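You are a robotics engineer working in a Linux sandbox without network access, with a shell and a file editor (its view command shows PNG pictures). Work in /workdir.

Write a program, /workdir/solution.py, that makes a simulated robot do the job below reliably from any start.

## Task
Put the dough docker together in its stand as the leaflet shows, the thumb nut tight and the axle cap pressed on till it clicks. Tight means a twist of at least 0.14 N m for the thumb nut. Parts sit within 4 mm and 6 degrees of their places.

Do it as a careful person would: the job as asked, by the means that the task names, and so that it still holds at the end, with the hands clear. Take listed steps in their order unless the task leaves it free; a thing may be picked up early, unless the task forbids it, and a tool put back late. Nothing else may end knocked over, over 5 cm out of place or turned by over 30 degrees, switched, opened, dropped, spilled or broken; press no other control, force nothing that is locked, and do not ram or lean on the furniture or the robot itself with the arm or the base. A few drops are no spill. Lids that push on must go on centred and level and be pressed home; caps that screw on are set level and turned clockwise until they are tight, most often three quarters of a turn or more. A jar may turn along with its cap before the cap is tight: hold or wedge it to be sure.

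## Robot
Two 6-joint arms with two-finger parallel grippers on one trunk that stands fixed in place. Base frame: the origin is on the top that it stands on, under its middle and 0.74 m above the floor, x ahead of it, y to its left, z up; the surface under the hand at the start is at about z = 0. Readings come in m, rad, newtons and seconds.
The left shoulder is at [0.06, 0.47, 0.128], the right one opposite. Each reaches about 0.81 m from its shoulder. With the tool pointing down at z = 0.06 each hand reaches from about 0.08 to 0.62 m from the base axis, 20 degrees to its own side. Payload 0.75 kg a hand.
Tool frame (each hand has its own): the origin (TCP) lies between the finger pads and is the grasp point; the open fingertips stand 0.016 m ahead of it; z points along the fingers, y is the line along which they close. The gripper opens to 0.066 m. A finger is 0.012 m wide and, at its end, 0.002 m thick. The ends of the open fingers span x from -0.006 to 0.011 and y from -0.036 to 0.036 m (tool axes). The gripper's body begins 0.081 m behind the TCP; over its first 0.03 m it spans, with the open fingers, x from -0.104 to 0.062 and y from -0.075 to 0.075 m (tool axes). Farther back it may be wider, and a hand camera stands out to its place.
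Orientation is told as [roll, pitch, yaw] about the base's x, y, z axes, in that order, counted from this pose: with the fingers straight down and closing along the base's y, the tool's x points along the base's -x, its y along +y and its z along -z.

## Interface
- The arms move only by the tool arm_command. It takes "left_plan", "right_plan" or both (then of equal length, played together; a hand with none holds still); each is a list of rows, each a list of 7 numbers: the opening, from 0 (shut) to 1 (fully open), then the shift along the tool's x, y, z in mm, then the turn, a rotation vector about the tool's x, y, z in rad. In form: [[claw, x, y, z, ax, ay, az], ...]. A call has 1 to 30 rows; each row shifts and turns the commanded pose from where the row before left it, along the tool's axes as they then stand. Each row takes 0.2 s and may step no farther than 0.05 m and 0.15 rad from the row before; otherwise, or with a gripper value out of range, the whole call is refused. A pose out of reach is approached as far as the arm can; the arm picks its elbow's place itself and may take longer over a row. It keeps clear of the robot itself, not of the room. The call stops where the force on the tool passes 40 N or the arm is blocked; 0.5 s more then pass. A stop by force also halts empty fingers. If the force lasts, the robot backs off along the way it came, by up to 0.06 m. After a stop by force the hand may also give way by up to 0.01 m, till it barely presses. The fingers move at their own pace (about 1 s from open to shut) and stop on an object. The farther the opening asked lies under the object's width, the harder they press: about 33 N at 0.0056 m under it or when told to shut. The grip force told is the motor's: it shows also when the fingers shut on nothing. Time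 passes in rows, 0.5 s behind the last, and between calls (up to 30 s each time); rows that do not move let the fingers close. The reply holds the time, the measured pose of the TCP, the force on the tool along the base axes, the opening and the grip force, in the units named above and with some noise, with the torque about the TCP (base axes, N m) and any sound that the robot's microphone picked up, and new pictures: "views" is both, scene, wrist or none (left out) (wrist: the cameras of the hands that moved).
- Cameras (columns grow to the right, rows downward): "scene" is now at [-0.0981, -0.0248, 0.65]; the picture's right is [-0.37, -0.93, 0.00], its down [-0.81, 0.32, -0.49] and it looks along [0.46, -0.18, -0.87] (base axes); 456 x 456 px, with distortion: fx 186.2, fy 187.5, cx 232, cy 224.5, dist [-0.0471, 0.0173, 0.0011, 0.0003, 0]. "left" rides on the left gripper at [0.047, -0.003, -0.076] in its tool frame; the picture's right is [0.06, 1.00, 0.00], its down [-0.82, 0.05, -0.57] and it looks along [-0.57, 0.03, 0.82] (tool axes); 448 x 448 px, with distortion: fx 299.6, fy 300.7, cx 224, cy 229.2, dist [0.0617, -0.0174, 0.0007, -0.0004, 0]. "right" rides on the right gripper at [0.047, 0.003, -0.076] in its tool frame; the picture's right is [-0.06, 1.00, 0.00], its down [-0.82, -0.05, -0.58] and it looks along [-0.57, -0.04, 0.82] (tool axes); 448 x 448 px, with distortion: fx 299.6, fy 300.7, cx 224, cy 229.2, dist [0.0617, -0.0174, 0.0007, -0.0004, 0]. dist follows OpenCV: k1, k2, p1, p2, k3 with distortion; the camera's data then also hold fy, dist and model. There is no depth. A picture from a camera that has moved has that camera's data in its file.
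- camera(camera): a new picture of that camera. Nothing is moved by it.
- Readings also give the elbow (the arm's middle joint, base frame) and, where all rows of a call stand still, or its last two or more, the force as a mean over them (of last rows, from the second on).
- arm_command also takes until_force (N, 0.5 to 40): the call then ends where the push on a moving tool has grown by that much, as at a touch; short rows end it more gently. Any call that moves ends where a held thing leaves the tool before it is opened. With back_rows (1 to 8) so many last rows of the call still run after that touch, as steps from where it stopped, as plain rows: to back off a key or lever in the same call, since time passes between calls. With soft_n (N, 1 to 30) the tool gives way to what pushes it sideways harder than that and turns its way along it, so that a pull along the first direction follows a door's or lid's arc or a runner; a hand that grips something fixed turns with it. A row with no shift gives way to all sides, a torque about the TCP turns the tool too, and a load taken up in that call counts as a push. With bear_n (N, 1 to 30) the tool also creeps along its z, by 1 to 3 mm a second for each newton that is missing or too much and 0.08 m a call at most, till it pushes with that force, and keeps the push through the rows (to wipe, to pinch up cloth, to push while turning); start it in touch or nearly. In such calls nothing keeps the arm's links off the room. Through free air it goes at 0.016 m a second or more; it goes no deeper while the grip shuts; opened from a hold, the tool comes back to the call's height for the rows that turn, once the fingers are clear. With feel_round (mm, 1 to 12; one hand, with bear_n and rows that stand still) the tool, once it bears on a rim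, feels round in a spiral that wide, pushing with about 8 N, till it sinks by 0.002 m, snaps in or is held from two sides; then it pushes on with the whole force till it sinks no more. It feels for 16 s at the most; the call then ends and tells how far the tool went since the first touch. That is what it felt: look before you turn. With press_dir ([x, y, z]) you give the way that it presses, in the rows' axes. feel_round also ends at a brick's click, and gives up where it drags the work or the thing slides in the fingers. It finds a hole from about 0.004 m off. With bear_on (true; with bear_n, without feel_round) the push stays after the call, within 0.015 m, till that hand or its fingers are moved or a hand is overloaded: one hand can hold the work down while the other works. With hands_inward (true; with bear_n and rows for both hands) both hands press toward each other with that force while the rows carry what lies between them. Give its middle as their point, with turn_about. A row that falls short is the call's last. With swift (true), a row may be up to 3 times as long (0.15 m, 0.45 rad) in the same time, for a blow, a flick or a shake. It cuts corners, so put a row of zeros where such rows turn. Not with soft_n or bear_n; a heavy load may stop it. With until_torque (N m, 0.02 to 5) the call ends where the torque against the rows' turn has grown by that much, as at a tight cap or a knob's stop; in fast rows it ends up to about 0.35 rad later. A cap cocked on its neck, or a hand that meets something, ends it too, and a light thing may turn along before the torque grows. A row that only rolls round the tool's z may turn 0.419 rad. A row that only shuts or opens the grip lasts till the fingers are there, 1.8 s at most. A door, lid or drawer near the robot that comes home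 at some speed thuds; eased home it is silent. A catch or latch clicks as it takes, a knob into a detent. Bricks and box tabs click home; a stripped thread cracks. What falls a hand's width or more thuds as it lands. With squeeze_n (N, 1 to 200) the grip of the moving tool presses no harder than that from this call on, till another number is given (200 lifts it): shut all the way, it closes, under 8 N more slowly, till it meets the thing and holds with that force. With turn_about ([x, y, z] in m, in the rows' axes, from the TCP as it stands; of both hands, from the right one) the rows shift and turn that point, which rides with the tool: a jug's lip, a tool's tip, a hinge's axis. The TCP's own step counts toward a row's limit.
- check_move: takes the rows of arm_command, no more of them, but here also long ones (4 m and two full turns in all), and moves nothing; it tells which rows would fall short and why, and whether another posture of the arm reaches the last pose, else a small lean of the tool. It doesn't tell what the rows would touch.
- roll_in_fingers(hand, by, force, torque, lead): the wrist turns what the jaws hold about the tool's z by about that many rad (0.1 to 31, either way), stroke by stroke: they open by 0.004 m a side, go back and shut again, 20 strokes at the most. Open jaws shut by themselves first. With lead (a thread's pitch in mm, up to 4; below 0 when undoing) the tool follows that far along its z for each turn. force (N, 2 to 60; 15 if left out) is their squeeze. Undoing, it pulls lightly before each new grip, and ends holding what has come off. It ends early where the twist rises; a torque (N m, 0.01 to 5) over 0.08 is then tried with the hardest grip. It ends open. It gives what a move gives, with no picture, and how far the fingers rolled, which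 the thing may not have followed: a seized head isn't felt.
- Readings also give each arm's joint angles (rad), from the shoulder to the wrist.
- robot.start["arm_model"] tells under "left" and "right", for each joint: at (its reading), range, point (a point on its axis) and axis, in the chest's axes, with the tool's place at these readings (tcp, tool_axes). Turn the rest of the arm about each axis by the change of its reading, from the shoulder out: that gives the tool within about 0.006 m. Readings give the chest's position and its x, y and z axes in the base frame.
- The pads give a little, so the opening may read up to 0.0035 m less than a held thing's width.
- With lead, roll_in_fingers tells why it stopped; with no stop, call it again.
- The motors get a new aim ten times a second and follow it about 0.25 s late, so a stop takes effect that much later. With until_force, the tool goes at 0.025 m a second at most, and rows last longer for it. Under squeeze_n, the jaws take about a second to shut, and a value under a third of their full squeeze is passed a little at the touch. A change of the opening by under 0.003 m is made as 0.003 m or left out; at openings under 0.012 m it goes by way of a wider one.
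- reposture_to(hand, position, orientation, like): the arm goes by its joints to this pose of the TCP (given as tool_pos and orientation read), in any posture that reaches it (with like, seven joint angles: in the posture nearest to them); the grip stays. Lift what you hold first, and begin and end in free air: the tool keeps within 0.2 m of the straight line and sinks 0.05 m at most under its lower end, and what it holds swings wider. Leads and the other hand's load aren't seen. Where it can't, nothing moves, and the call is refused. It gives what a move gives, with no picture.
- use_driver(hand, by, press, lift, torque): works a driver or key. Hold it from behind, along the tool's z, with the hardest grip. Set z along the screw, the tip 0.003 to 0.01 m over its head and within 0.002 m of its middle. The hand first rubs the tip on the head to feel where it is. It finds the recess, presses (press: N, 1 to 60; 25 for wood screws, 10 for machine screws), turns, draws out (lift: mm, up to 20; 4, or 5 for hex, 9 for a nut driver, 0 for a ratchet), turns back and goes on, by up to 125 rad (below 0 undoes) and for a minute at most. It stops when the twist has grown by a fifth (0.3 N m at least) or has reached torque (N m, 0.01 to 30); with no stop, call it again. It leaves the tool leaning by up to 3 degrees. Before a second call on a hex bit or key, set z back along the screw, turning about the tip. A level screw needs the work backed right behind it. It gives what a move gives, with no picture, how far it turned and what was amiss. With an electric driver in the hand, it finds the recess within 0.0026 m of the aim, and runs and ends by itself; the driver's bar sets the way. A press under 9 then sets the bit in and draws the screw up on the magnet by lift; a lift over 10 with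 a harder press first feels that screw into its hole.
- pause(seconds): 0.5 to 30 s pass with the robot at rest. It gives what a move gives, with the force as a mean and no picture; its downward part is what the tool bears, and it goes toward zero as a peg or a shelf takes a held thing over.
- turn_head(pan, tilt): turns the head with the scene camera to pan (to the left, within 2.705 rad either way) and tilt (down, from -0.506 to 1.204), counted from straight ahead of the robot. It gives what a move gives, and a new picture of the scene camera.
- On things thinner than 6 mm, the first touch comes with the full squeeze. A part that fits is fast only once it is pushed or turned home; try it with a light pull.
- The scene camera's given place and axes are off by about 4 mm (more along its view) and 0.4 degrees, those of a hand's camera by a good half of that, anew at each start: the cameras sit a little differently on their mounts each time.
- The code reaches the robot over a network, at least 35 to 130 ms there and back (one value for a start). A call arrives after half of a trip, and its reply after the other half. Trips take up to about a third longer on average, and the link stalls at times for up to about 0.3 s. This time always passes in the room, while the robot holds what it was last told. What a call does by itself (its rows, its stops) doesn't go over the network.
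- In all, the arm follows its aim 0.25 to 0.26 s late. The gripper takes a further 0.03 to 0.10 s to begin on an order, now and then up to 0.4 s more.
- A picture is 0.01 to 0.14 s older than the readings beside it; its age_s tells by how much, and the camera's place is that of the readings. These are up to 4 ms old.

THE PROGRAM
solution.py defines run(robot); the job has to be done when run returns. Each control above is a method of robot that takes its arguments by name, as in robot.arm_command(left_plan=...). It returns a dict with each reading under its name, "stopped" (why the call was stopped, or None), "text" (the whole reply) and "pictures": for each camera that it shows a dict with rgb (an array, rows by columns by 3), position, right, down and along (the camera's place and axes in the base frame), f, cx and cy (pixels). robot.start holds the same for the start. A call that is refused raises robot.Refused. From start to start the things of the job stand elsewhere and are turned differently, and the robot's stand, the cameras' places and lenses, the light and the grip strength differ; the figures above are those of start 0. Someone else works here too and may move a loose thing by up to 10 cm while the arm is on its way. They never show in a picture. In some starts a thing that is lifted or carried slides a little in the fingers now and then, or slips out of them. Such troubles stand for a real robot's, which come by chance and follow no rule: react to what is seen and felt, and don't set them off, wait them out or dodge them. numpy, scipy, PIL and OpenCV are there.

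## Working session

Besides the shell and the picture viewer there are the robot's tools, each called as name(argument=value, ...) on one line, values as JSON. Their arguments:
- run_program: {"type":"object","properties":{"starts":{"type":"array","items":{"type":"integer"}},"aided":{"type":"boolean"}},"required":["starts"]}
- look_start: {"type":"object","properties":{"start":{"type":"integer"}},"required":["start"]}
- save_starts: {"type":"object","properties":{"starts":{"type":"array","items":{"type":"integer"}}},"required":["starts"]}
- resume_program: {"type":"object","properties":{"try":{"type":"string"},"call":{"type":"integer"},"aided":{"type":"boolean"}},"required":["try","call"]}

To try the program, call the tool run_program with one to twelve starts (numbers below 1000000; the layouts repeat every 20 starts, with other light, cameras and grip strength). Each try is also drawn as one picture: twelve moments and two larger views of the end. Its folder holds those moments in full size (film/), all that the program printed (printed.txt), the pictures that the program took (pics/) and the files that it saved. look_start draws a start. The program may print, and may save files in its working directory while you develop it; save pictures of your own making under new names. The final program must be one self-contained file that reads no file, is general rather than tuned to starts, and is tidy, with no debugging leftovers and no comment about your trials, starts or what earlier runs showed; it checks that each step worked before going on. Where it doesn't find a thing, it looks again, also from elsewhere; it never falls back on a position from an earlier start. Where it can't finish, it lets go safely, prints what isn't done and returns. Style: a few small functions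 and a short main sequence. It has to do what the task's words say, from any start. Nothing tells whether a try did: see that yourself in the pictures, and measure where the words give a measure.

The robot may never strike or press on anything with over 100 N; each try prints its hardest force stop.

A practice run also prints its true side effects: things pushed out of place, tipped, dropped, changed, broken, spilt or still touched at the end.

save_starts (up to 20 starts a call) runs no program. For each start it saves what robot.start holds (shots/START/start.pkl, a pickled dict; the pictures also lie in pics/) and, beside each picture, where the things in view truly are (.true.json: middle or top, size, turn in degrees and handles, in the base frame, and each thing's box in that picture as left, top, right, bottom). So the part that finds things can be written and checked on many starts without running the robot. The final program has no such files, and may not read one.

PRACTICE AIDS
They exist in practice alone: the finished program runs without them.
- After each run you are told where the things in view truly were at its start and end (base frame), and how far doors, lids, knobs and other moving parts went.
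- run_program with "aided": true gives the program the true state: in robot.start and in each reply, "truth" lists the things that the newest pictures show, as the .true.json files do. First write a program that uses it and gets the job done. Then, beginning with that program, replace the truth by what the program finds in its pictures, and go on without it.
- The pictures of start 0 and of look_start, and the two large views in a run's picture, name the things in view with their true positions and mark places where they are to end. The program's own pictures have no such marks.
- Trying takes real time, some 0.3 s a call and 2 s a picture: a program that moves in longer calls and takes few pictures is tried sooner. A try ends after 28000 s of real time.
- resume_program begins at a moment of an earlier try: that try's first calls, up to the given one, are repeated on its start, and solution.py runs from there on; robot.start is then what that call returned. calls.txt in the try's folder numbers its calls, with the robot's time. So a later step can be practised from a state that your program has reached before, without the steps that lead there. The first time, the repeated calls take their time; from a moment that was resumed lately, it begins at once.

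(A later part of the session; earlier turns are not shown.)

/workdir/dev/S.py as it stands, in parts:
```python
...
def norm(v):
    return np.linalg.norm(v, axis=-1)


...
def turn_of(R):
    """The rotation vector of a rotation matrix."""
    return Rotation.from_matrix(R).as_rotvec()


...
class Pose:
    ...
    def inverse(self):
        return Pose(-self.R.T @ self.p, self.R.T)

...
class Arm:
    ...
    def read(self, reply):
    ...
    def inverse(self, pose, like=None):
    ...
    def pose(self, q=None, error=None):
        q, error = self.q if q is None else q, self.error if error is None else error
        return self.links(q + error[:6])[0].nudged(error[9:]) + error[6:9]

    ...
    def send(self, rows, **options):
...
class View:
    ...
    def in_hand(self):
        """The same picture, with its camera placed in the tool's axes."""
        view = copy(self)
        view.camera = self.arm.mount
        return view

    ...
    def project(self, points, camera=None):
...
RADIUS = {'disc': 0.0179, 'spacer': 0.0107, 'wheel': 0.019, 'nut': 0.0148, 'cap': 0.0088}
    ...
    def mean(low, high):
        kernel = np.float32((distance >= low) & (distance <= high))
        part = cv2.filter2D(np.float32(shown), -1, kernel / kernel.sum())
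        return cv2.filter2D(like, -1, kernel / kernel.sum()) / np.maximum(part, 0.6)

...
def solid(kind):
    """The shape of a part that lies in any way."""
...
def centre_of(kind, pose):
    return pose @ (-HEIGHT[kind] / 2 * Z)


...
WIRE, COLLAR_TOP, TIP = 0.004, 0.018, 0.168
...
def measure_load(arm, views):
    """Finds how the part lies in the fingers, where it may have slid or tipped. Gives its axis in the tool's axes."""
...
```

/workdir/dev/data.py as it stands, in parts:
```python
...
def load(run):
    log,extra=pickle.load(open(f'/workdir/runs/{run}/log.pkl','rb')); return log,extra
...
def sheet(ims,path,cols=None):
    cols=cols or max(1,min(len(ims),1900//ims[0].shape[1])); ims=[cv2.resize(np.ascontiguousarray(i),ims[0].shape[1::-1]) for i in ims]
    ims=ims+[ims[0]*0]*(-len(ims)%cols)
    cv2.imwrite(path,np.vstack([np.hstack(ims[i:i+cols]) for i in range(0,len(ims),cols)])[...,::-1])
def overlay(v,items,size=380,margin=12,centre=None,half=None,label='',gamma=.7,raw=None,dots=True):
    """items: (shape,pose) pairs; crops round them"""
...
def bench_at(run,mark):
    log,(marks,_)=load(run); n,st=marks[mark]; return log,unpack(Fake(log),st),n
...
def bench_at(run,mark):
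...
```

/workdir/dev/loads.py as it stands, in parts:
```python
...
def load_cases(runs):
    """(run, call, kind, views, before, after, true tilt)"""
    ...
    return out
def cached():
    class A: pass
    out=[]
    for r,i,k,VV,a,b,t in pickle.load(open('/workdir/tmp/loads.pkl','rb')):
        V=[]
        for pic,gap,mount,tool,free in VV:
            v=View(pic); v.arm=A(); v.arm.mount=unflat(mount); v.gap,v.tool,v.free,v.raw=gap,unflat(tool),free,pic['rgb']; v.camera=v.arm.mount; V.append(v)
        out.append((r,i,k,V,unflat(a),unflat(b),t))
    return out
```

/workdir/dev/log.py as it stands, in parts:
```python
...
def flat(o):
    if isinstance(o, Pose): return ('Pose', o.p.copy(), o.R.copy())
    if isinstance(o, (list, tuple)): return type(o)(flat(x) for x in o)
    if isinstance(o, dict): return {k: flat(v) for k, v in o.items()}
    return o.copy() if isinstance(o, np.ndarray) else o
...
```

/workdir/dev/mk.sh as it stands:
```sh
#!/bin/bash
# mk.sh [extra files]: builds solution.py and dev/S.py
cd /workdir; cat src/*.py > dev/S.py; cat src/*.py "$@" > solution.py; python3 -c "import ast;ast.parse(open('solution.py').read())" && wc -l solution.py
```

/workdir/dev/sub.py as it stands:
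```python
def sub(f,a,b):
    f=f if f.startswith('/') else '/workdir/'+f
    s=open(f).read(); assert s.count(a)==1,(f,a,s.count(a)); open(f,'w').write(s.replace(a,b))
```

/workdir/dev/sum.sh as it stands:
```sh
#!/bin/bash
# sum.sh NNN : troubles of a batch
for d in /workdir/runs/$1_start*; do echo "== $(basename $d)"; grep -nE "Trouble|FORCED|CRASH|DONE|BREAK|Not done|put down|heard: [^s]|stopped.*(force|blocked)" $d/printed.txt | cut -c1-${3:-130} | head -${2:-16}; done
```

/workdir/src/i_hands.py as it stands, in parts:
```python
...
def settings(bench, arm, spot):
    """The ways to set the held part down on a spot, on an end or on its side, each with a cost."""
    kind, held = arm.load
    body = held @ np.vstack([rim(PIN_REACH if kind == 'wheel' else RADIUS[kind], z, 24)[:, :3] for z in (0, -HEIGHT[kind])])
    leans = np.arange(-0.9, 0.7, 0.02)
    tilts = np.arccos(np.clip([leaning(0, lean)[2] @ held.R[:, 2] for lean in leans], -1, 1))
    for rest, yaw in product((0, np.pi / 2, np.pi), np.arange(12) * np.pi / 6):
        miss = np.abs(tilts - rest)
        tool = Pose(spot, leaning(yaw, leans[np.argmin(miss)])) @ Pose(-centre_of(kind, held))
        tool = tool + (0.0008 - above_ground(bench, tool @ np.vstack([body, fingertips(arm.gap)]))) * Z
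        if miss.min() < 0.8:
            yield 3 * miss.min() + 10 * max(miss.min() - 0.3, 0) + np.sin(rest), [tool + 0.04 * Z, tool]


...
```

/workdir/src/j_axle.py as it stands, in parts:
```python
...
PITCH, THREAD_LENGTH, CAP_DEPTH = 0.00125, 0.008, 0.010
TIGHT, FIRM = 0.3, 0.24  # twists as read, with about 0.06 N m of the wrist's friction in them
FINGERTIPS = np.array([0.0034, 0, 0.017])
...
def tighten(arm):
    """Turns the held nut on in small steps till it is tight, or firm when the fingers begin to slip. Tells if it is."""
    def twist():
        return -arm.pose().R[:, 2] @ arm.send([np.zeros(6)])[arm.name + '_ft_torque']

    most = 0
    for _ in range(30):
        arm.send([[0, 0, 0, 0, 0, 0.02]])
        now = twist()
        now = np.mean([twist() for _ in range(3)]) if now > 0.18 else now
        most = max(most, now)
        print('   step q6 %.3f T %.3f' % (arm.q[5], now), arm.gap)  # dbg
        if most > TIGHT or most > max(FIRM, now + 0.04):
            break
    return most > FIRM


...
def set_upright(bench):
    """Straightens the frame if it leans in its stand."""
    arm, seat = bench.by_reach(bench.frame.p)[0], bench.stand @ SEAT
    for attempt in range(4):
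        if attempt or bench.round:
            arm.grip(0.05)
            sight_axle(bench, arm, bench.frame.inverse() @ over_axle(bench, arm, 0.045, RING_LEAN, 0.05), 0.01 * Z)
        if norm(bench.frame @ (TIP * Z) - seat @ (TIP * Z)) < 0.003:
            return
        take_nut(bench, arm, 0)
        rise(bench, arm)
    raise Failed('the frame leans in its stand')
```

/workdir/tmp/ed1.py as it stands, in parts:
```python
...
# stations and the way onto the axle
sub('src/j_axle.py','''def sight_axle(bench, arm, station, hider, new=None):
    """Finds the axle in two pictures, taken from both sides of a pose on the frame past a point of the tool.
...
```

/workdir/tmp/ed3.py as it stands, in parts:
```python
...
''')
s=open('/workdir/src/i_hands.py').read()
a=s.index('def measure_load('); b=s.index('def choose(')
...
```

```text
                                                                                                                                                                                                                                                                                                                                                                                                                                                                                                                                                                                                                                                                                                                                                                                                                                                                                                                                                                                                                                                                                                                                                                                                                                                                                                                                                                                                                                                                                                                                                                                                                  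                                                                                                                                                                                                                                                                                                                                                                                                                                                                                                                                                                  .

start 136: the program ran to its end; ended at 1762 s after 891 calls; force stops 0; side effects: none; picture: runs/030_start136/film.png
truly, at the start (base frame, m): docker frame middle [0.319, -0.054, 0.024], turned -90.0 degrees; end disc middle [0.26, -0.25, 0.025], turned -90.0 degrees; pin wheel middle [0.145, 0.212, 0.026], turned -90.0 degrees; spacer middle [0.135, -0.255, 0.025], turned -90.0 degrees; pin wheel middle [0.145, 0.122, 0.026], turned -90.0 degrees; spacer middle [0.135, -0.318, 0.025], turned -90.0 degrees; pin wheel middle [0.235, 0.212, 0.026], turned -90.0 degrees; spacer middle [0.195, -0.255, 0.025], turned -90.0 degrees; pin wheel middle [0.235, 0.122, 0.026], turned -90.0 degrees; spacer middle [0.195, -0.318, 0.025], turned -90.0 degrees; pin wheel middle [0.315, 0.167, 0.026], turned -90.0 degrees; end disc middle [0.26, -0.322, 0.025], turned -90.0 degrees; thumb nut middle [0.318, -0.2, 0.019], turned -117.0 degrees; axle cap middle [0.346, -0.348, 0.021], turned -132.0 degrees; docker stand middle [0.17, -0.08, 0.064], turned -90.0 degrees; docker drying board middle [0.255, -0.05, 0.014], turned -90.0 degrees
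truly, at the end (base frame, m): docker frame middle [0.17, -0.094, 0.11], turned -91.0 degrees; end disc middle [0.17, -0.005, 0.16], turned -164.0 degrees; pin wheel middle [0.171, -0.004, 0.062], turned -178.0 degrees; pin wheel middle [0.17, -0.005, 0.105], turned -72.0 degrees; pin wheel middle [0.17, -0.004, 0.084], turned -109.0 degrees; pin wheel middle [0.17, -0.005, 0.127], turned -71.0 degrees; pin wheel middle [0.171, -0.005, 0.149], turned 178.0 degrees; thumb nut middle [0.17, -0.005, 0.174], turned -43.0 degrees; axle cap middle [0.17, -0.005, 0.195], turned -94.0 degrees; docker stand middle [0.17, -0.079, 0.064], turned -90.0 degrees; docker drying board middle [0.255, -0.05, 0.014], turned -90.0 degrees
 [-0. -0. -0.] share 1.00 1.00
  TRUE 858 [0.18, -0.004, 0.196] tilt 0.06
  before [-0.4 -0.2  3.4] depth 0.009 inside 7.9 tipped 0.00
  [859] heard: snap
   press [-0. -0. -5.] [-1.2, -10.1, 3.2] [ 1. -6. -8. -7.  2.  3.]
  tip [9.9 0.9 0. ] 0.78
  on axle cap [ 0.3 -0.5 -0.1] share 0.71 colour 1.00 under 0.56
mark ring13 868 t=1712
  tip [1.3 0.9 0. ] 0.82
mark set_upright 889 t=1753
ALL DONE
                                                                                                                                                                                                                                                                                                                                                                                                                                                                                                                                                                                                                                                                                                                                                                                                                                                                                                                                                                                                                                                                                                                                                                                                                                                                                                                     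                                                                                                                                                                                                                                                                                                                                                                                                                                                                                                                                                                                                                                                                                                                                                                                                                                                               .

start 139: the program ran to its end; ended at 1683 s after 794 calls; force stops 0; side effects: none; picture: runs/030_start139/film.png
truly, at the start (base frame, m): docker frame middle [0.319, -0.054, 0.024], turned -90.0 degrees; end disc middle [0.26, -0.25, 0.025], turned -90.0 degrees; pin wheel middle [0.145, 0.212, 0.026], turned -90.0 degrees; spacer middle [0.135, -0.255, 0.025], turned -90.0 degrees; pin wheel middle [0.145, 0.122, 0.026], turned -90.0 degrees; spacer middle [0.135, -0.318, 0.025], turned -90.0 degrees; pin wheel middle [0.235, 0.212, 0.026], turned -90.0 degrees; spacer middle [0.195, -0.255, 0.025], turned -90.0 degrees; pin wheel middle [0.235, 0.122, 0.026], turned -90.0 degrees; spacer middle [0.195, -0.318, 0.025], turned -90.0 degrees; pin wheel middle [0.315, 0.167, 0.026], turned -90.0 degrees; end disc middle [0.26, -0.322, 0.025], turned -90.0 degrees; thumb nut middle [0.398, -0.26, 0.019], turned 25.0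 degrees; axle cap middle [0.209, -0.357, 0.021], turned -119.0 degrees; docker stand middle [0.17, -0.08, 0.064], turned -90.0 degrees; docker drying board middle [0.255, -0.05, 0.014], turned -90.0 degrees
truly, at the end (base frame, m): docker frame middle [0.17, -0.095, 0.11], turned -90.0 degrees; end disc middle [0.17, -0.006, 0.16], turned -163.0 degrees; pin wheel middle [0.171, -0.005, 0.062], turned -178.0 degrees; pin wheel middle [0.171, -0.006, 0.105], turned -69.0 degrees; pin wheel middle [0.17, -0.006, 0.084], turned -36.0 degrees; pin wheel middle [0.17, -0.006, 0.127], turned -72.0 degrees; pin wheel middle [0.17, -0.006, 0.149], turned 72.0 degrees; thumb nut middle [0.171, -0.006, 0.174], turned 64.0 degrees; axle cap middle [0.171, -0.006, 0.195], turned -153.0 degrees; docker stand middle [0.17, -0.08, 0.064], turned -90.0 degrees; docker drying board middle [0.255, -0.05, 0.014], turned -90.0 degrees
ipped 0.00
   press [-0.  0. -5.] [3.4, 17.2, 12.4] [-0.  1. -2.  4. -7. -1.]
   press [-0.  0. -8.] [1.9, 8.7, 19.7] [ -2. -12.  -9.  10.  -8.  -3.]
   press [ -0.   0. -11.] [-0.5, 5.1, 16.0] [ -1. -20. -12.   8.  -9.   0.]
  [785] heard: snap
  tip [-0.9 -1.3  0. ] 0.8
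  on axle cap [ 0.2 -0.6 -0.7] share 0.80 colour 1.00 under 0.56
mark ring13 793 t=1679
mark set_upright 793 t=1679
ALL DONE
                                                                                                                                                                                                                                                                                                                                                                                                                                                                                                                                                                                                                                                                                                                                                                                                                                                                                                                                                                                                                                                                                                                                                                                                                                                                                                                                                                                                                                                                                                                                                                                                                                                                                                                                                                                                                                                                                                                                                                                                                                                                                                                                                                                    .
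```

```bash
cd /workdir; dev/sum.sh 030 14 110; for d in runs/030_start* runs/029_start*; do echo $d $(grep "step q6" $d/printed.txt | tail -7 | awk '{printf "%s ", $5}'); done
```

```text
== 030_start120
245:ALL DONE
== 030_start123
67:  [223] stopped: stopped in row 9 (right hand): the force on the tool changed by as much as was asked; the 
68:  [224] stopped: stopped in row 4 (right hand): the force on the tool changed by as much as was asked; the 
69:  [225] stopped: stopped in row 4 (right hand): the force on the tool changed by as much as was asked; the 
77:Trouble: stopped in row 5 (left hand): the held thing left the tool
93:  [293] stopped: stopped in row 7 (left hand): the force on the tool changed by as much as was asked; the c
109:  [332] stopped: stopped in row 9 (right hand): the force on the tool changed by as much as was asked; the
110:  [333] stopped: stopped in row 4 (right hand): the force on the tool changed by as much as was asked; the
258: put down cap [ 420.5 -245.8   21.5] [-115.8   21.4  115.9]
278:ALL DONE
== 030_start126
82:Trouble: the wheel does not go onto the axle
83: put down wheel [ 297.8 -100.6   31.2] [ 5.5 -1.1 18.6]
168:Trouble: the wheel does not go onto the axle
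169: put down wheel [269.4  49.3  41.1] [-90.5 -52.3 -91.3]
176: put down wheel [375.5  86.5  41.2] [ 90.5  51.8 -91. ]
179:Trouble: the wheel is not where it was
184:Trouble: the wheel is not where it was
191: put down wheel [269.3  49.3  41.2] [-46.5  80.5  46.7]
294: put down cap [ 302.4 -202.8   21.6] [-16.7 105.4 -94.1]
297:Trouble: the cap is not where it was
310:Trouble: the cap does not go onto the axle
311: put down cap [ 297.5 -196.    29.9] [ -0.3   0.6 -87.8]
333:ALL DONE
== 030_start128
264:Trouble: the cap does not go onto the axle
265: put down cap [ 310.7 -148.    29.8] [ 0.2 -0.1 89.2]
287:ALL DONE
== 030_start129
127:Trouble: the spacer does not go onto the axle
128: put down spacer [ 362.  -196.    28.5] [  1.   -0.4 -90.1]
172:Trouble: the spacer does not go onto the axle
173: put down spacer [ 362.  -196.1   25.6] [ -0.2  -1.  120. ]
268: put down cap [ 378.1 -196.1   12.9] [167.5 -64.9   0.5]
273: put down cap [362.4 100.5  21.6] [-81.7  51.8  49.1]
294:ALL DONE
== 030_start130
43:Trouble: the wheel does not go onto the axle
44: put down wheel [ 331.9 -102.3   33.2] [  2.  -13.8 -14.4]
271: put down cap [ 380.5 -198.7   12.8] [ 46.2 174.    0.1]
276: put down cap [367.1  97.9  21.5] [ -29.7 -113.6 -108.5]
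297:ALL DONE
== 030_start132
88:  [281] stopped: stopped in row 9 (right hand): the force on the tool changed by as much as was asked; the 
119:  [356] stopped: stopped in row 9 (right hand): the force on the tool changed by as much as was asked; the
252:ALL DONE
== 030_start134
43:Trouble: the wheel does not go onto the axle
44: put down wheel [ 346.9 -148.2   28. ] [-0.5  0.2 53.4]
113:  [356] stopped: stopped in row 8 (right hand): the force on the tool changed by as much as was asked; the
114:  [357] stopped: stopped in row 4 (right hand): the force on the tool changed by as much as was asked; the
163:  [460] stopped: stopped in row 8 (right hand): the force on the tool changed by as much as was asked; the
194:Trouble: the spacer does not go onto the axle
195: put down spacer [ 346.9 -148.4   26.4] [  0.8   0.4 -30.2]
202:Trouble: the fingers have missed the spacer
209: put down spacer [ 346.9 -148.3   22.9] [0.4 0.2 0.4]
223:  [651] stopped: stopped in row 8 (right hand): the force on the tool changed by as much as was asked; the
326:ALL DONE
== 030_start136
261:Trouble: the cap does not go onto the axle
262: put down cap [ 380.9 -195.3   29.8] [ -0.1   0.2 -36. ]
285:ALL DONE
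== 030_start139
78:Trouble: the wheel does not go onto the axle
79: put down wheel [ 335.2 -100.    28.8] [ 0.5 -0.6 18.2]
95:  [315] stopped: stopped in row 8 (right hand): the force on the tool changed by as much as was asked; the 
263:ALL DONE
runs/030_start120 0.213 0.282 0.289 0.296 0.256
runs/030_start123 0.110 0.180 0.160 0.187 0.190 0.247 0.180
runs/030_start126 0.221 0.221 0.172 0.194 0.225 0.274 0.217
runs/030_start128 0.286 0.296 0.286 0.290 0.287 0.266 0.340
runs/030_start129 0.227 0.227 0.245 0.254 0.257 0.284 0.227
runs/030_start130 0.271 0.270 0.291 0.286 0.293 0.281 0.292
runs/030_start132 0.264 0.290 0.267 0.274 0.287 0.299 0.303
runs/030_start134 0.266 0.266 0.273 0.262 0.288 0.275 0.355
runs/030_start136 0.235 0.239 0.245 0.286 0.283 0.279 0.305
runs/030_start139 0.080 0.307
runs/029_start102 0.213 0.217 0.210 0.250 0.256 0.227 0.211
runs/029_start106 0.100 0.177 0.211 0.202 0.208 0.296 0.228
runs/029_start111 0.247 0.227 0.263 0.270 0.267 0.280 0.306
runs/029_start115 0.276 0.290 0.287 0.284 0.294 0.288 0.384
runs/029_start117
runs/029_start118 0.213 0.253 0.250 0.277 0.257 0.274 0.314
```

```bash
cd /workdir && grep -h "depth" runs/030_start*/printed.txt | awk '{d=$(NF-4); i=$(NF-2); t=$NF; if (t>0.05 || (d==0.009 && i<4.5)) print}' | head -40; grep -h "depth 0.004" runs/030_start*/printed.txt | wc -l
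```

```text
  before [0.5 0.2 3.5] depth 0.009 inside 0.5 tipped 0.00
  before [1.1 0.3 2.5] depth 0.009 inside 1.2 tipped 0.00
  before [ 0.6 -1.4  3.1] depth 0.009 inside 0.3 tipped 0.06
  before [ 0.3 -0.4  2.9] depth 0.009 inside 6.9 tipped 0.30
  before [1.3 1.7 2.8] depth 0.009 inside 0.8 tipped 0.00
  before [-0.4  1.6  0.3] depth 0.009 inside 4.4 tipped 0.58
  before [ 0.3 -0.   2.3] depth 0.004 inside 3.8 tipped 0.30
  before [-0.1 -0.5  1.9] depth 0.009 inside 1.1 tipped 0.01
  before [0.2 0.7 1.5] depth 0.009 inside 0.5 tipped 0.00
  before [ 0.  -0.2  2.3] depth 0.009 inside 0.7 tipped 0.00
  before [-0.8  0.4  1.9] depth 0.004 inside 3.0 tipped 0.45
  before [ 0.2 -0.6  1. ] depth 0.009 inside 0.1 tipped 0.00
  before [-0.9  0.6  2.1] depth 0.009 inside 4.1 tipped 0.90
  before [-0.2  0.5  2.7] depth 0.004 inside 2.0 tipped 0.11
  before [0.2 0.2 1.9] depth 0.004 inside 4.6 tipped 0.08
  before [0.2 0.2 1.9] depth 0.009 inside 4.8 tipped 0.08
  before [1.3 0.1 1.9] depth 0.009 inside 5.1 tipped 0.17
  before [-0.2 -0.2 -0. ] depth 0.009 inside 1.7 tipped 0.01
  before [0.2 0.3 2.3] depth 0.009 inside 1.2 tipped 0.14
  before [-0.2 -0.3  1.6] depth 0.009 inside 1.4 tipped 0.00
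  before [0.3 0.2 2.2] depth 0.009 inside 0.3 tipped 0.00
  before [-0.4 -0.   2.9] depth 0.009 inside 0.1 tipped 0.01
  before [-0.7 -0.4  1.2] depth 0.009 inside 9.2 tipped 0.19
  before [-0.3  0.1  3. ] depth 0.009 inside 0.1 tipped 0.00
  before [-0.2 -0.4  2.9] depth 0.009 inside 0.3 tipped 0.00
  before [-0.9  0.1  2.8] depth 0.004 inside -2.7 tipped 0.86
  before [0.6 0.4 2.8] depth 0.009 inside -1.3 tipped 0.00
  before [ 0.  -0.   1.1] depth 0.004 inside 0.3 tipped 0.15
  before [ 0.4 -0.5  0.6] depth 0.009 inside 0.7 tipped 0.00
157
```

```bash
cd /workdir && cat > tmp/c1.py <<'E'
import sys; sys.path.insert(0,'/workdir/dev')
from data import *
for run in ['030_start123','029_start102','029_start106','030_start139','030_start126','030_start120','030_start128']:
    log,b,n=bench_at(run,'ring11'); m=load(run)[1][0]['ring12'][0]
    rows=[]
    for i in range(n,m):
        nm,k,r=log[i]
        for a in b.arms:
            if a.name+'_plan' in k:
                prev=a.told; a.read(r); P=np.array(k[a.name+'_plan'])
                T=-a.told.R[:,2]@r[a.name+'_ft_torque']
                if len(P)==1 and P[0,6]==.02: rows.append([i,turn_of(prev.R.T@a.told.R)[2],a.gap,r[a.name+'_grip_force'],T])
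                elif rows and len(P)==1 and not P[0,1:].any() and rows[-1][0]>i-6: rows[-1].append(T); rows[-1][1]+=turn_of(prev.R.T@a.told.R)[2]
    print(run); d=0
    for j,r in enumerate(rows):
        d=(d if j and r[0]-rows[j-1][0]<6 else 0)+.02-r[1]
        print('  %d dq %.3f defl*13 %.3f gap %.4f grip %.0f T'%(r[0],r[1],13*d,r[2],r[3]),np.round(r[4:],2),'%.3f'%np.mean(r[5:] or r[4:]))
E
python3 tmp/c1.py
```

```text
030_start123
  719 dq 0.003 defl*13 0.221 gap 0.0289 grip 27 T [0.17 0.17] 0.168
  721 dq 0.023 defl*13 0.182 gap 0.0289 grip 27 T [0.13 0.14] 0.141
  723 dq 0.023 defl*13 0.143 gap 0.0289 grip 27 T [0.14 0.12] 0.119
  725 dq 0.015 defl*13 0.208 gap 0.0289 grip 27 T [0.14 0.12] 0.120
  727 dq 0.033 defl*13 0.039 gap 0.0285 grip 27 T [0.05 0.1 ] 0.100
  729 dq 0.023 defl*13 0.000 gap 0.0281 grip 27 T [-0.03  0.  ] 0.002
  731 dq 0.016 defl*13 0.052 gap 0.0281 grip 27 T [ 0.02 -0.  ] -0.001
  733 dq 0.017 defl*13 0.091 gap 0.0281 grip 27 T [0.03 0.02] 0.022
  735 dq 0.016 defl*13 0.143 gap 0.0277 grip 27 T [0.07 0.08] 0.078
  737 dq 0.021 defl*13 0.130 gap 0.0277 grip 27 T [0.1  0.09] 0.092
  739 dq 0.016 defl*13 0.182 gap 0.0277 grip 27 T [0.18 0.11] 0.110
  741 dq 0.017 defl*13 0.221 gap 0.0277 grip 27 T [0.19 0.18] 0.179
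  743 dq 0.023 defl*13 0.182 gap 0.0277 grip 27 T [0.19 0.16] 0.160
  745 dq 0.018 defl*13 0.208 gap 0.0277 grip 27 T [0.2  0.2  0.19 0.18 0.19] 0.189
  750 dq 0.022 defl*13 0.182 gap 0.0277 grip 27 T [0.21 0.21 0.16 0.21 0.2 ] 0.195
  755 dq 0.019 defl*13 0.195 gap 0.0277 grip 27 T [0.21 0.24 0.21 0.26 0.27] 0.243
  760 dq 0.019 defl*13 0.208 gap 0.0277 grip 27 T [0.22 0.2  0.2  0.16 0.18] 0.185
029_start102
  958 dq 0.008 defl*13 0.157 gap 0.0277 grip 33 T [0.11 0.07] 0.072
  960 dq 0.021 defl*13 0.143 gap 0.0277 grip 33 T [0.17 0.2  0.14 0.19 0.16] 0.170
  965 dq 0.012 defl*13 0.246 gap 0.0277 grip 33 T [0.2  0.21 0.24 0.22 0.19] 0.215
  970 dq 0.022 defl*13 0.218 gap 0.0277 grip 33 T [0.22 0.22 0.18 0.27 0.19] 0.213
  975 dq 0.020 defl*13 0.217 gap 0.0277 grip 33 T [0.25 0.21 0.21 0.2  0.2 ] 0.207
  980 dq 0.018 defl*13 0.242 gap 0.0277 grip 33 T [0.25 0.2  0.22 0.24 0.27] 0.234
  985 dq 0.023 defl*13 0.204 gap 0.0277 grip 32 T [0.27 0.24 0.25 0.21 0.25] 0.238
  990 dq 0.015 defl*13 0.268 gap 0.0277 grip 33 T [0.25 0.29 0.23 0.2  0.22] 0.235
  995 dq 0.024 defl*13 0.212 gap 0.0277 grip 33 T [0.31 0.23 0.21 0.23 0.25] 0.231
029_start106
  890 dq 0.013 defl*13 0.092 gap 0.0281 grip 30 T [0.01 0.  ] 0.000
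  892 dq 0.024 defl*13 0.033 gap 0.0279 grip 30 T [0.05 0.01] 0.006
  894 dq 0.012 defl*13 0.138 gap 0.0279 grip 31 T [0.08 0.08] 0.082
  896 dq 0.015 defl*13 0.203 gap 0.0279 grip 30 T [0.14 0.09] 0.091
  898 dq 0.020 defl*13 0.204 gap 0.0277 grip 30 T [0.17 0.17 0.17 0.14 0.14] 0.156
  903 dq 0.021 defl*13 0.190 gap 0.0277 grip 30 T [0.24 0.21 0.25 0.23 0.22] 0.227
  908 dq 0.015 defl*13 0.255 gap 0.0277 grip 30 T [0.24 0.21 0.23 0.25 0.21] 0.222
  913 dq 0.019 defl*13 0.266 gap 0.0277 grip 30 T [0.27 0.23 0.26 0.19 0.26] 0.233
  918 dq 0.020 defl*13 0.267 gap 0.0277 grip 30 T [0.28 0.27 0.27 0.25 0.28] 0.269
  923 dq 0.017 defl*13 0.303 gap 0.0277 grip 30 T [0.3  0.31 0.27 0.26 0.24] 0.269
030_start139
  738 dq 0.012 defl*13 0.101 gap 0.0288 grip 33 T [0.08 0.06] 0.060
  740 dq 0.005 defl*13 0.299 gap 0.0288 grip 33 T [0.32 0.3  0.29 0.28 0.29] 0.288
030_start126
  898 dq 0.005 defl*13 0.196 gap 0.0277 grip 28 T [0.17 0.22 0.23 0.16 0.2 ] 0.199
  903 dq 0.021 defl*13 0.182 gap 0.0277 grip 27 T [0.23 0.22 0.17 0.19 0.21] 0.197
  908 dq 0.012 defl*13 0.287 gap 0.0277 grip 26 T [0.22 0.19 0.18 0.19 0.21] 0.193
  913 dq 0.019 defl*13 0.298 gap 0.0277 grip 27 T [0.25 0.19] 0.187
  915 dq 0.021 defl*13 0.284 gap 0.0277 grip 27 T [0.25 0.21 0.2  0.19 0.23] 0.209
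  920 dq 0.021 defl*13 0.271 gap 0.0277 grip 26 T [0.24 0.26 0.2  0.25 0.26] 0.243
  925 dq 0.017 defl*13 0.310 gap 0.0277 grip 27 T [0.23 0.21 0.26 0.22 0.25] 0.236
  930 dq 0.023 defl*13 0.269 gap 0.0277 grip 27 T [0.27 0.27 0.26 0.23 0.24] 0.249
030_start120
  682 dq 0.003 defl*13 0.221 gap 0.0279 grip 24 T [0.21 0.23 0.21 0.25 0.23] 0.230
  687 dq 0.016 defl*13 0.273 gap 0.0279 grip 24 T [0.26 0.28 0.29 0.28 0.32] 0.292
  692 dq 0.018 defl*13 0.299 gap 0.0279 grip 24 T [0.3  0.27 0.31 0.3  0.29] 0.292
  697 dq 0.024 defl*13 0.248 gap 0.0279 grip 24 T [0.29 0.29 0.31 0.3  0.31] 0.303
  702 dq 0.016 defl*13 0.300 gap 0.0279 grip 24 T [0.29 0.25 0.24 0.27 0.28] 0.263
030_start128
  691 dq 0.012 defl*13 0.104 gap 0.0277 grip 33 T [0.05 0.05] 0.051
  693 dq 0.012 defl*13 0.208 gap 0.0277 grip 33 T [0.2  0.17] 0.169
  695 dq 0.023 defl*13 0.169 gap 0.0277 grip 33 T [0.22 0.18 0.17 0.14 0.18] 0.167
  700 dq 0.020 defl*13 0.169 gap 0.0277 grip 33 T [0.2  0.21 0.18 0.19 0.18] 0.192
  705 dq 0.020 defl*13 0.169 gap 0.0277 grip 33 T [0.18 0.19 0.18 0.22 0.2 ] 0.200
  710 dq 0.021 defl*13 0.156 gap 0.0277 grip 33 T [0.19 0.25 0.21 0.2  0.2 ] 0.217
  715 dq 0.019 defl*13 0.169 gap 0.0277 grip 33 T [0.22 0.23 0.22 0.24 0.22] 0.230
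  720 dq 0.018 defl*13 0.195 gap 0.0277 grip 33 T [0.22 0.26 0.26 0.21 0.2 ] 0.232
  725 dq 0.017 defl*13 0.234 gap 0.0277 grip 33 T [0.25 0.26 0.26 0.22 0.25] 0.249
  730 dq 0.018 defl*13 0.260 gap 0.0277 grip 34 T [0.28 0.28 0.28 0.25 0.19] 0.249
  735 dq 0.026 defl*13 0.182 gap 0.0277 grip 33 T [0.28 0.29 0.27 0.26 0.27] 0.274
  740 dq 0.015 defl*13 0.247 gap 0.0277 grip 33 T [0.28 0.27 0.28 0.29 0.29] 0.285
  745 dq 0.023 defl*13 0.208 gap 0.0277 grip 33 T [0.31 0.31 0.29 0.27 0.33] 0.302
  750 dq 0.017 defl*13 0.247 gap 0.0277 grip 34 T [0.27 0.31 0.3  0.29 0.27] 0.294
  755 dq 0.018 defl*13 0.273 gap 0.0277 grip 33 T [0.31 0.28 0.28 0.29 0.3 ] 0.287
  760 dq 0.026 defl*13 0.195 gap 0.0277 grip 33 T [0.28 0.31 0.28 0.29 0.29] 0.291
  765 dq 0.018 defl*13 0.221 gap 0.0277 grip 34 T [0.3  0.29 0.28 0.26 0.26] 0.274
  770 dq 0.020 defl*13 0.221 gap 0.0277 grip 33 T [0.32 0.32 0.35 0.33 0.34] 0.333
```

```bash
cd /workdir && cat > tmp/c2.py <<'E'
import sys,os; sys.path.insert(0,'/workdir/dev')
from data import *
for run in sorted(os.path.basename(d) for d in glob.glob('/workdir/runs/0[23][09]_start1??')):
    try: log,b,n=bench_at(run,'ring11'); m=load(run)[1][0]['ring12'][0]
    except KeyError: continue
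    F=[];B=[];stop=[]
    for i in range(n,m):
        nm,k,r=log[i]
        for a in b.arms:
            if a.name+'_plan' in k:
                a.read(r); P=np.array(k[a.name+'_plan']); T=-a.told.R[:,2]@r[a.name+'_ft_torque']
                if 'until_torque' in k: (stop if r['stopped'] else F).append(T)
                elif P[0,0]>.8 and P[:,6].sum()<-1: B.append(T)
    print(run,'free %.3f sd %.3f n%d'%(np.mean(F),np.std(F),len(F)),'back %.3f sd %.3f'%(np.mean(B),np.std(B)),'stops',np.round(stop,2))
E
python3 tmp/c2.py
```

```text
029_start102 free 0.050 sd 0.023 n36 back -0.025 sd 0.017 stops [-0.08]
029_start106 free 0.053 sd 0.020 n36 back -0.039 sd 0.017 stops [-0.09]
029_start111 free 0.053 sd 0.023 n36 back -0.021 sd 0.019 stops [-0.05]
029_start115 free 0.053 sd 0.017 n36 back -0.022 sd 0.020 stops [-0.18]
029_start118 free 0.049 sd 0.023 n36 back -0.014 sd 0.018 stops [-0.05]
030_start120 free 0.061 sd 0.045 n39 back -0.018 sd 0.019 stops [-0.02]
030_start123 free 0.059 sd 0.021 n39 back -0.028 sd 0.021 stops [-0.01]
030_start126 free 0.048 sd 0.021 n36 back -0.013 sd 0.029 stops [-0.09]
030_start128 free 0.056 sd 0.021 n36 back -0.034 sd 0.025 stops [-0.11]
030_start129 free 0.046 sd 0.018 n36 back -0.029 sd 0.019 stops [-0.06]
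030_start130 free 0.049 sd 0.018 n36 back -0.024 sd 0.020 stops [-0.13]
030_start132 free 0.054 sd 0.019 n36 back -0.027 sd 0.025 stops [-0.09]
030_start134 free 0.047 sd 0.018 n36 back -0.014 sd 0.018 stops [-0.06]
030_start136 free 0.062 sd 0.017 n36 back -0.017 sd 0.020 stops [0.02]
030_start139 free 0.071 sd 0.046 n36 back -0.033 sd 0.023 stops [-0.18]
```

```bash
cd /workdir && python3 - <<'E'
import sys; sys.path.insert(0,'dev')
from sub import sub
sub('src/j_axle.py','''    """Turns the held nut on in small steps till it is tight, or firm when the fingers begin to slip. Tells if it is."""
    def twist():
        return -arm.pose().R[:, 2] @ arm.send([np.zeros(6)])[arm.name + '_ft_torque']

    most = 0
    for _ in range(30):
        arm.send([[0, 0, 0, 0, 0, 0.02]])
        now = twist()
        now = np.mean([twist() for _ in range(3)]) if now > 0.18 else now
        most = max(most, now)
        print('   step q6 %.3f T %.3f' % (arm.q[5], now), arm.gap)  # dbg
        if most > TIGHT or most > max(FIRM, now + 0.04):
            break
    return most > FIRM
''','''    """Turns the held nut on in small steps till it is tight. Tells if it is, or was firm for long where the fingers slip."""
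    def twist():
        return -arm.pose().R[:, 2] @ arm.send([np.zeros(6)])[arm.name + '_ft_torque']

    twists = [0]
    while twists[-1] < TIGHT and len(twists) < 32:
        arm.send([[0, 0, 0, 0, 0, 0.02]])
        now = twist()
        twists.append(np.mean([twist() for _ in range(4)]) if now > 0.18 else now)
        print('   step q6 %.3f T %.3f' % (arm.q[5], twists[-1]), arm.gap)  # dbg
    return twists[-1] >= TIGHT or np.sum(np.array(twists) > FIRM) > 3
''')
sub('src/j_axle.py',"TIGHT, FIRM = 0.3, 0.24  # twists as read, with about 0.06 N m of the wrist's friction in them","TIGHT, FIRM = 0.28, 0.23  # twists as read, with about 0.05 N m of friction in them")
sub('src/j_axle.py',"        if norm(bench.frame @ (TIP * Z) - seat @ (TIP * Z)) < 0.003:","        if abs(seat.inverse() @ bench.frame @ (TIP * Z))[0] < 0.002 + 0.0005 * attempt:")
sub('src/i_hands.py','''    """The ways to set the held part down on a spot, on an end or on its side, each with a cost."""''','''    """The ways to set the held part down on a spot, on an end or (the cap alone) on its side, each with a cost."""''')
sub('src/i_hands.py',"product((0, np.pi / 2, np.pi), np.arange(12) * np.pi / 6)","product([0, np.pi] + [np.pi / 2] * (kind == 'cap'), np.arange(12) * np.pi / 6)")
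sub('src/i_hands.py',"        if miss.min() < 0.8:","        if miss.min() < (0.8 if kind == 'cap' else 0.95):")
E
for r in 126 128 136; do grep -B14 "the cap does not" runs/030_start$r/printed.txt | cut -c1-120 | grep -v "^  off\|^  gap"; echo; done; grep -B12 -A22 "the spacer does not" runs/030_start134/printed.txt | cut -c1-120
```

```text
 pick cap right lean 1.10 seen 0.20 colour 1.00 [ 0.5  0.3 -0.8]
Trouble: the cap is not where it was
  tip [ 2.5 -0.7  1.8] 0.76
  on axle cap [ 0.3  0.2 -2.2] share 0.11 colour 0.00 under 1.00
 locate cap [ 292. -201.   29.] [ 303.8 -201.7   22.5] [ 42.4  80.  -40.6] share 0.73 colour 1.00 3
 pick cap right lean 0.80 seen 0.85 colour 1.00 [-0.  -0.5 -1.4]
  load [-0.1  0.1  0.7] [-0.6  1.6 -0. ] share 0.71 1.00
  tip [ 2.7 -0.9  1.9] 0.63
  load [ 0.1  0.1 -0. ] [ 0.  -0.1 -0. ] share 0.80 0.81
  load [-2.  -0.1 -0. ] [ -0.7 -17.4  -0.2] share 0.48 0.74
  TRUE 1020 [0.172, -0.004, 0.199] tilt -0.00
  before [ 0.3 -0.   2.3] depth 0.004 inside 3.8 tipped 0.30
Trouble: the cap does not go onto the axle

   step q6 0.038 T 0.266 0.0277
   step q6 0.058 T 0.340 0.0277
  tip [ 1.1  2.3 -1.1] 0.82
  on axle nut [0.1 0.5 1.5] share 0.71 colour 1.00 under 0.80
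mark ring12 782 t=1543
 pick cap right lean 0.80 seen 0.86 colour 1.00 [ 0.2  0.1 -1.4]
  load [-0.2  0.1 -0.7] [ 0.  -1.5 -0. ] share 0.48 1.00
  tip [1.3 2.3 1. ] 0.98
  load [ 0.1 -0.1 -0. ] [-0.  -0.1 -0. ] share 0.95 0.98
  load [-2.8  0.3 -0.4] [  0.1 -25.8   0.1] share 0.50 0.62
  TRUE 807 [0.171, -0.004, 0.201] tilt 0.06
  before [-0.8  0.4  1.9] depth 0.004 inside 3.0 tipped 0.45
Trouble: the cap does not go onto the axle

   step q6 0.168 T 0.279 0.0277
   step q6 0.195 T 0.305 0.0277
  tip [ 0.5  1.3 -1.1] 0.76
  on axle nut [-0.1  0.5  1.8] share 0.64 colour 1.00 under 0.63
mark ring12 780 t=1544
 pick cap right lean 0.01 seen 0.97 colour 1.00 [-0.5 -0.1  0. ]
  load [-4.7  6.6 -4.4] [-48.4 -35.2   0. ] share 0.71 1.00
  tip [0.6 1.7 1. ] 0.76
  load [-0.   0.2  0.1] [ 0. -0.  0.] share 0.69 0.74
  load [ 3.8 -5.6 -3.5] [41.  30.1  0.1] share 0.50 0.73
  TRUE 805 [0.172, -0.003, 0.204] tilt 0.57
  before [-0.9  0.1  2.8] depth 0.004 inside -2.7 tipped 0.86
Trouble: the cap does not go onto the axle

 pick spacer right lean 0.48 seen 0.81 colour 1.00 [-0.3 -0.7 -0. ]
  off [-0.4 -0.2 -0.9]
  gap 0.0208
  load [-0.7 -0.1 -0.1] [-0.   0.1  0. ] share 0.87 0.91
  tip [-3.6  0.3 -0.2] 0.87
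  load [ 0.1 -0.  -0. ] [-0.   0.1 -0. ] share 0.72 0.73
  load [-0.  0. -0.] [0.  0.3 0. ] share 0.67 0.67
  TRUE 532 [0.215, -0.054, 0.2] tilt 0.05
  before [-0.7 -0.4  1.2] depth 0.004 inside 1.3 tipped 0.01
  load [ 0.2 -0.  -0.3] [ 0.6 10.7 -0.1] share 0.61 0.82
  TRUE 534 [0.216, -0.055, 0.192] tilt 0.05
  before [-0.7 -0.4  1.2] depth 0.009 inside 9.2 tipped 0.19
Trouble: the spacer does not go onto the axle
 put down spacer [ 346.9 -148.4   26.4] [  0.8   0.4 -30.2]
  tip [-3.3  0.   0.1] 0.83
  on axle spacer [ 0.7 -0.3  1.9] share 0.34 colour 0.06 under 0.94
 locate spacer [ 347. -152.   22.] [ 347.4 -150.    22.7] [0. 0. 0.] share 0.77 colour 1.00 3
 pick spacer right lean 0.01 seen 0.74 colour 1.00 [-0.7 -0.5  0.2]
  off [-0.  -0.2 -1.2]
  gap 0.0
Trouble: the fingers have missed the spacer
  tip [-2.6 -0.5  1. ] 0.76
  on axle spacer [ 0.6  0.1 -0.8] share 0.29 colour 0.14 under 0.94
 locate spacer [ 399. -113.   22.] [ 400.8 -113.4   20.3] [0. 0. 0.] share 0.70 colour 1.00 3
 pick spacer right lean 0.83 seen 0.60 colour 1.00 [-0.6  0.   0.1]
  off [ 0.3 -0.1 -0.5]
  gap 0.0206
 put down spacer [ 346.9 -148.3   22.9] [0.4 0.2 0.4]
 locate spacer [ 347. -148.   22.] [ 346.8 -148.9   22.8] [0. 0. 0.] share 0.73 colour 1.00 3
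 pick spacer right lean 0.01 seen 0.75 colour 1.00 [-0.6 -0.3  0.2]
  off [ 0.3 -0.2  0. ]
  gap 0.0206
  load [-0.2 -0.5 -0.1] [-0.2  0.1 -0. ] share 0.49 0.57
  tip [-1.9 -0.9  1.8] 0.61
  load [ 0.  -0.1 -0. ] [ 0.2 -0.1  0. ] share 0.31 0.31
```

```bash
cd /workdir && dev/mk.sh >/dev/null && cat > tmp/c3.py <<'E'
import sys,time,io,contextlib; sys.path.insert(0,'/workdir/dev')
from loads import *
S.desc=desc
C=[c for c in load_cases(['030_start126','030_start128','030_start136','029_start106','030_start123','030_start129']) if c[2]=='cap']; ims=[]
for run,i,kind,V,a,bb,t in C:
    arm=V[0].arm; arm.load=kind,a
    with contextlib.redirect_stdout(io.StringIO()): tp=measure_load(arm,V)
    n,f=measure_load.last
    if f[1]>n[1]+.1 or n[1]<.6:
        v=V[-1].in_hand(); c=v.project(centre_of(kind,a))
        ims+=[overlay(v,[(solid(kind),r[0])],236,centre=c,half=70,label='%s %d %.2f %.2f'%(run[-3:],i,r[1],norm(r[0].R[:,2]-a.R[:,2])),gamma=1) for r in (n,f)]
sheet(ims,'tmp/o.png',8)
E
python3 tmp/c3.py
```

```text
bash:  9662 Killed                     python3 tmp/c3.py
```

View /workdir/tmp/o.png

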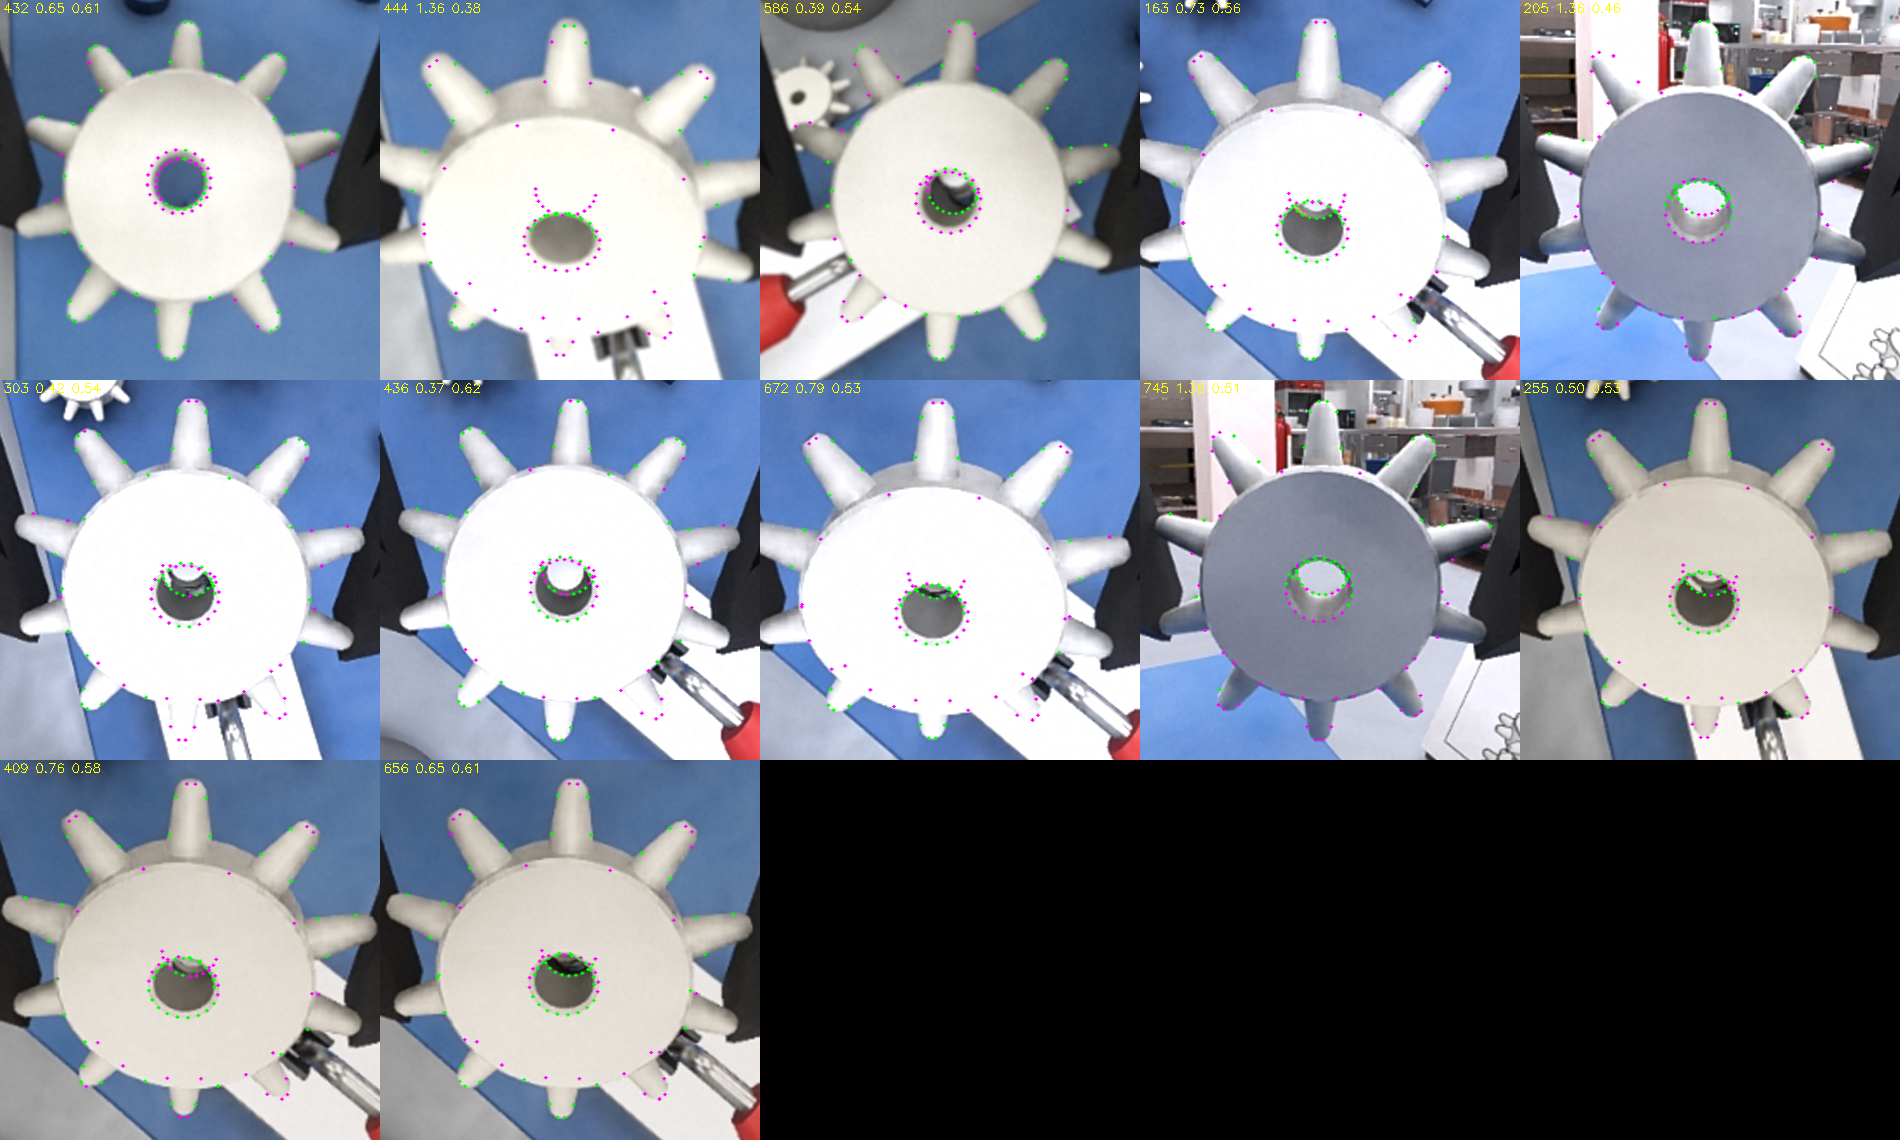

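```bash
cd /workdir && df -h . | tail -1; cat > tmp/c4.py <<'E'
import sys,os; sys.path.insert(0,'/workdir/dev')
from loads import *
run=sys.argv[1]
C=load_cases([run])
pickle.dump([(r,i,k,[(v.picture,v.gap,flat(v.arm.mount),flat(v.tool),v.free) for v in V],flat(a),flat(b),t) for r,i,k,V,a,b,t in C],open(f'/workdir/tmp/loads_{run}.pkl','wb'))
E
for d in runs/029_start* runs/030_start*; do python3 tmp/c4.py $(basename $d); done; python3 - <<'E'
import sys; sys.path.insert(0,'/workdir/dev')
from sub import sub
sub('dev/loads.py','''def cached():''','''def cached(files='loads.pkl',kinds=tuple(RADIUS)):''')
sub('dev/loads.py',"in pickle.load(open('/workdir/tmp/loads.pkl','rb')):","in (c for f in sorted(glob.glob('/workdir/tmp/'+files)) for c in pickle.load(open(f,'rb')) if c[2] in kinds):")
E
cat > tmp/c3.py <<'E'
import sys,time,io,contextlib; sys.path.insert(0,'/workdir/dev')
from loads import *
S.desc=desc
C=cached('loads_*.pkl',('cap',)); ims=[]
for run,i,kind,V,a,bb,t in C:
    arm=V[0].arm; arm.load=kind,a
    with contextlib.redirect_stdout(io.StringIO()): tp=measure_load(arm,V)
    n,f=measure_load.last
    if f[1]>n[1]+.1 or n[1]<.6:
        v=V[-1].in_hand(); c=v.project(centre_of(kind,a))
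        ims+=[overlay(v,[(solid(kind),r[0])],236,centre=c,half=70,label='%s %d %.2f %.2f'%(run[-3:],i,r[1],norm(r[0].R[:,2]-a.R[:,2])),gamma=1) for r in (n,f)]
print(len(C),len(ims)/2)
sheet(ims[:40],'tmp/o.png',8)
E
python3 tmp/c3.py
```

```text
/dev/vda        252G   13G   69G  16% /
75 21.0
```

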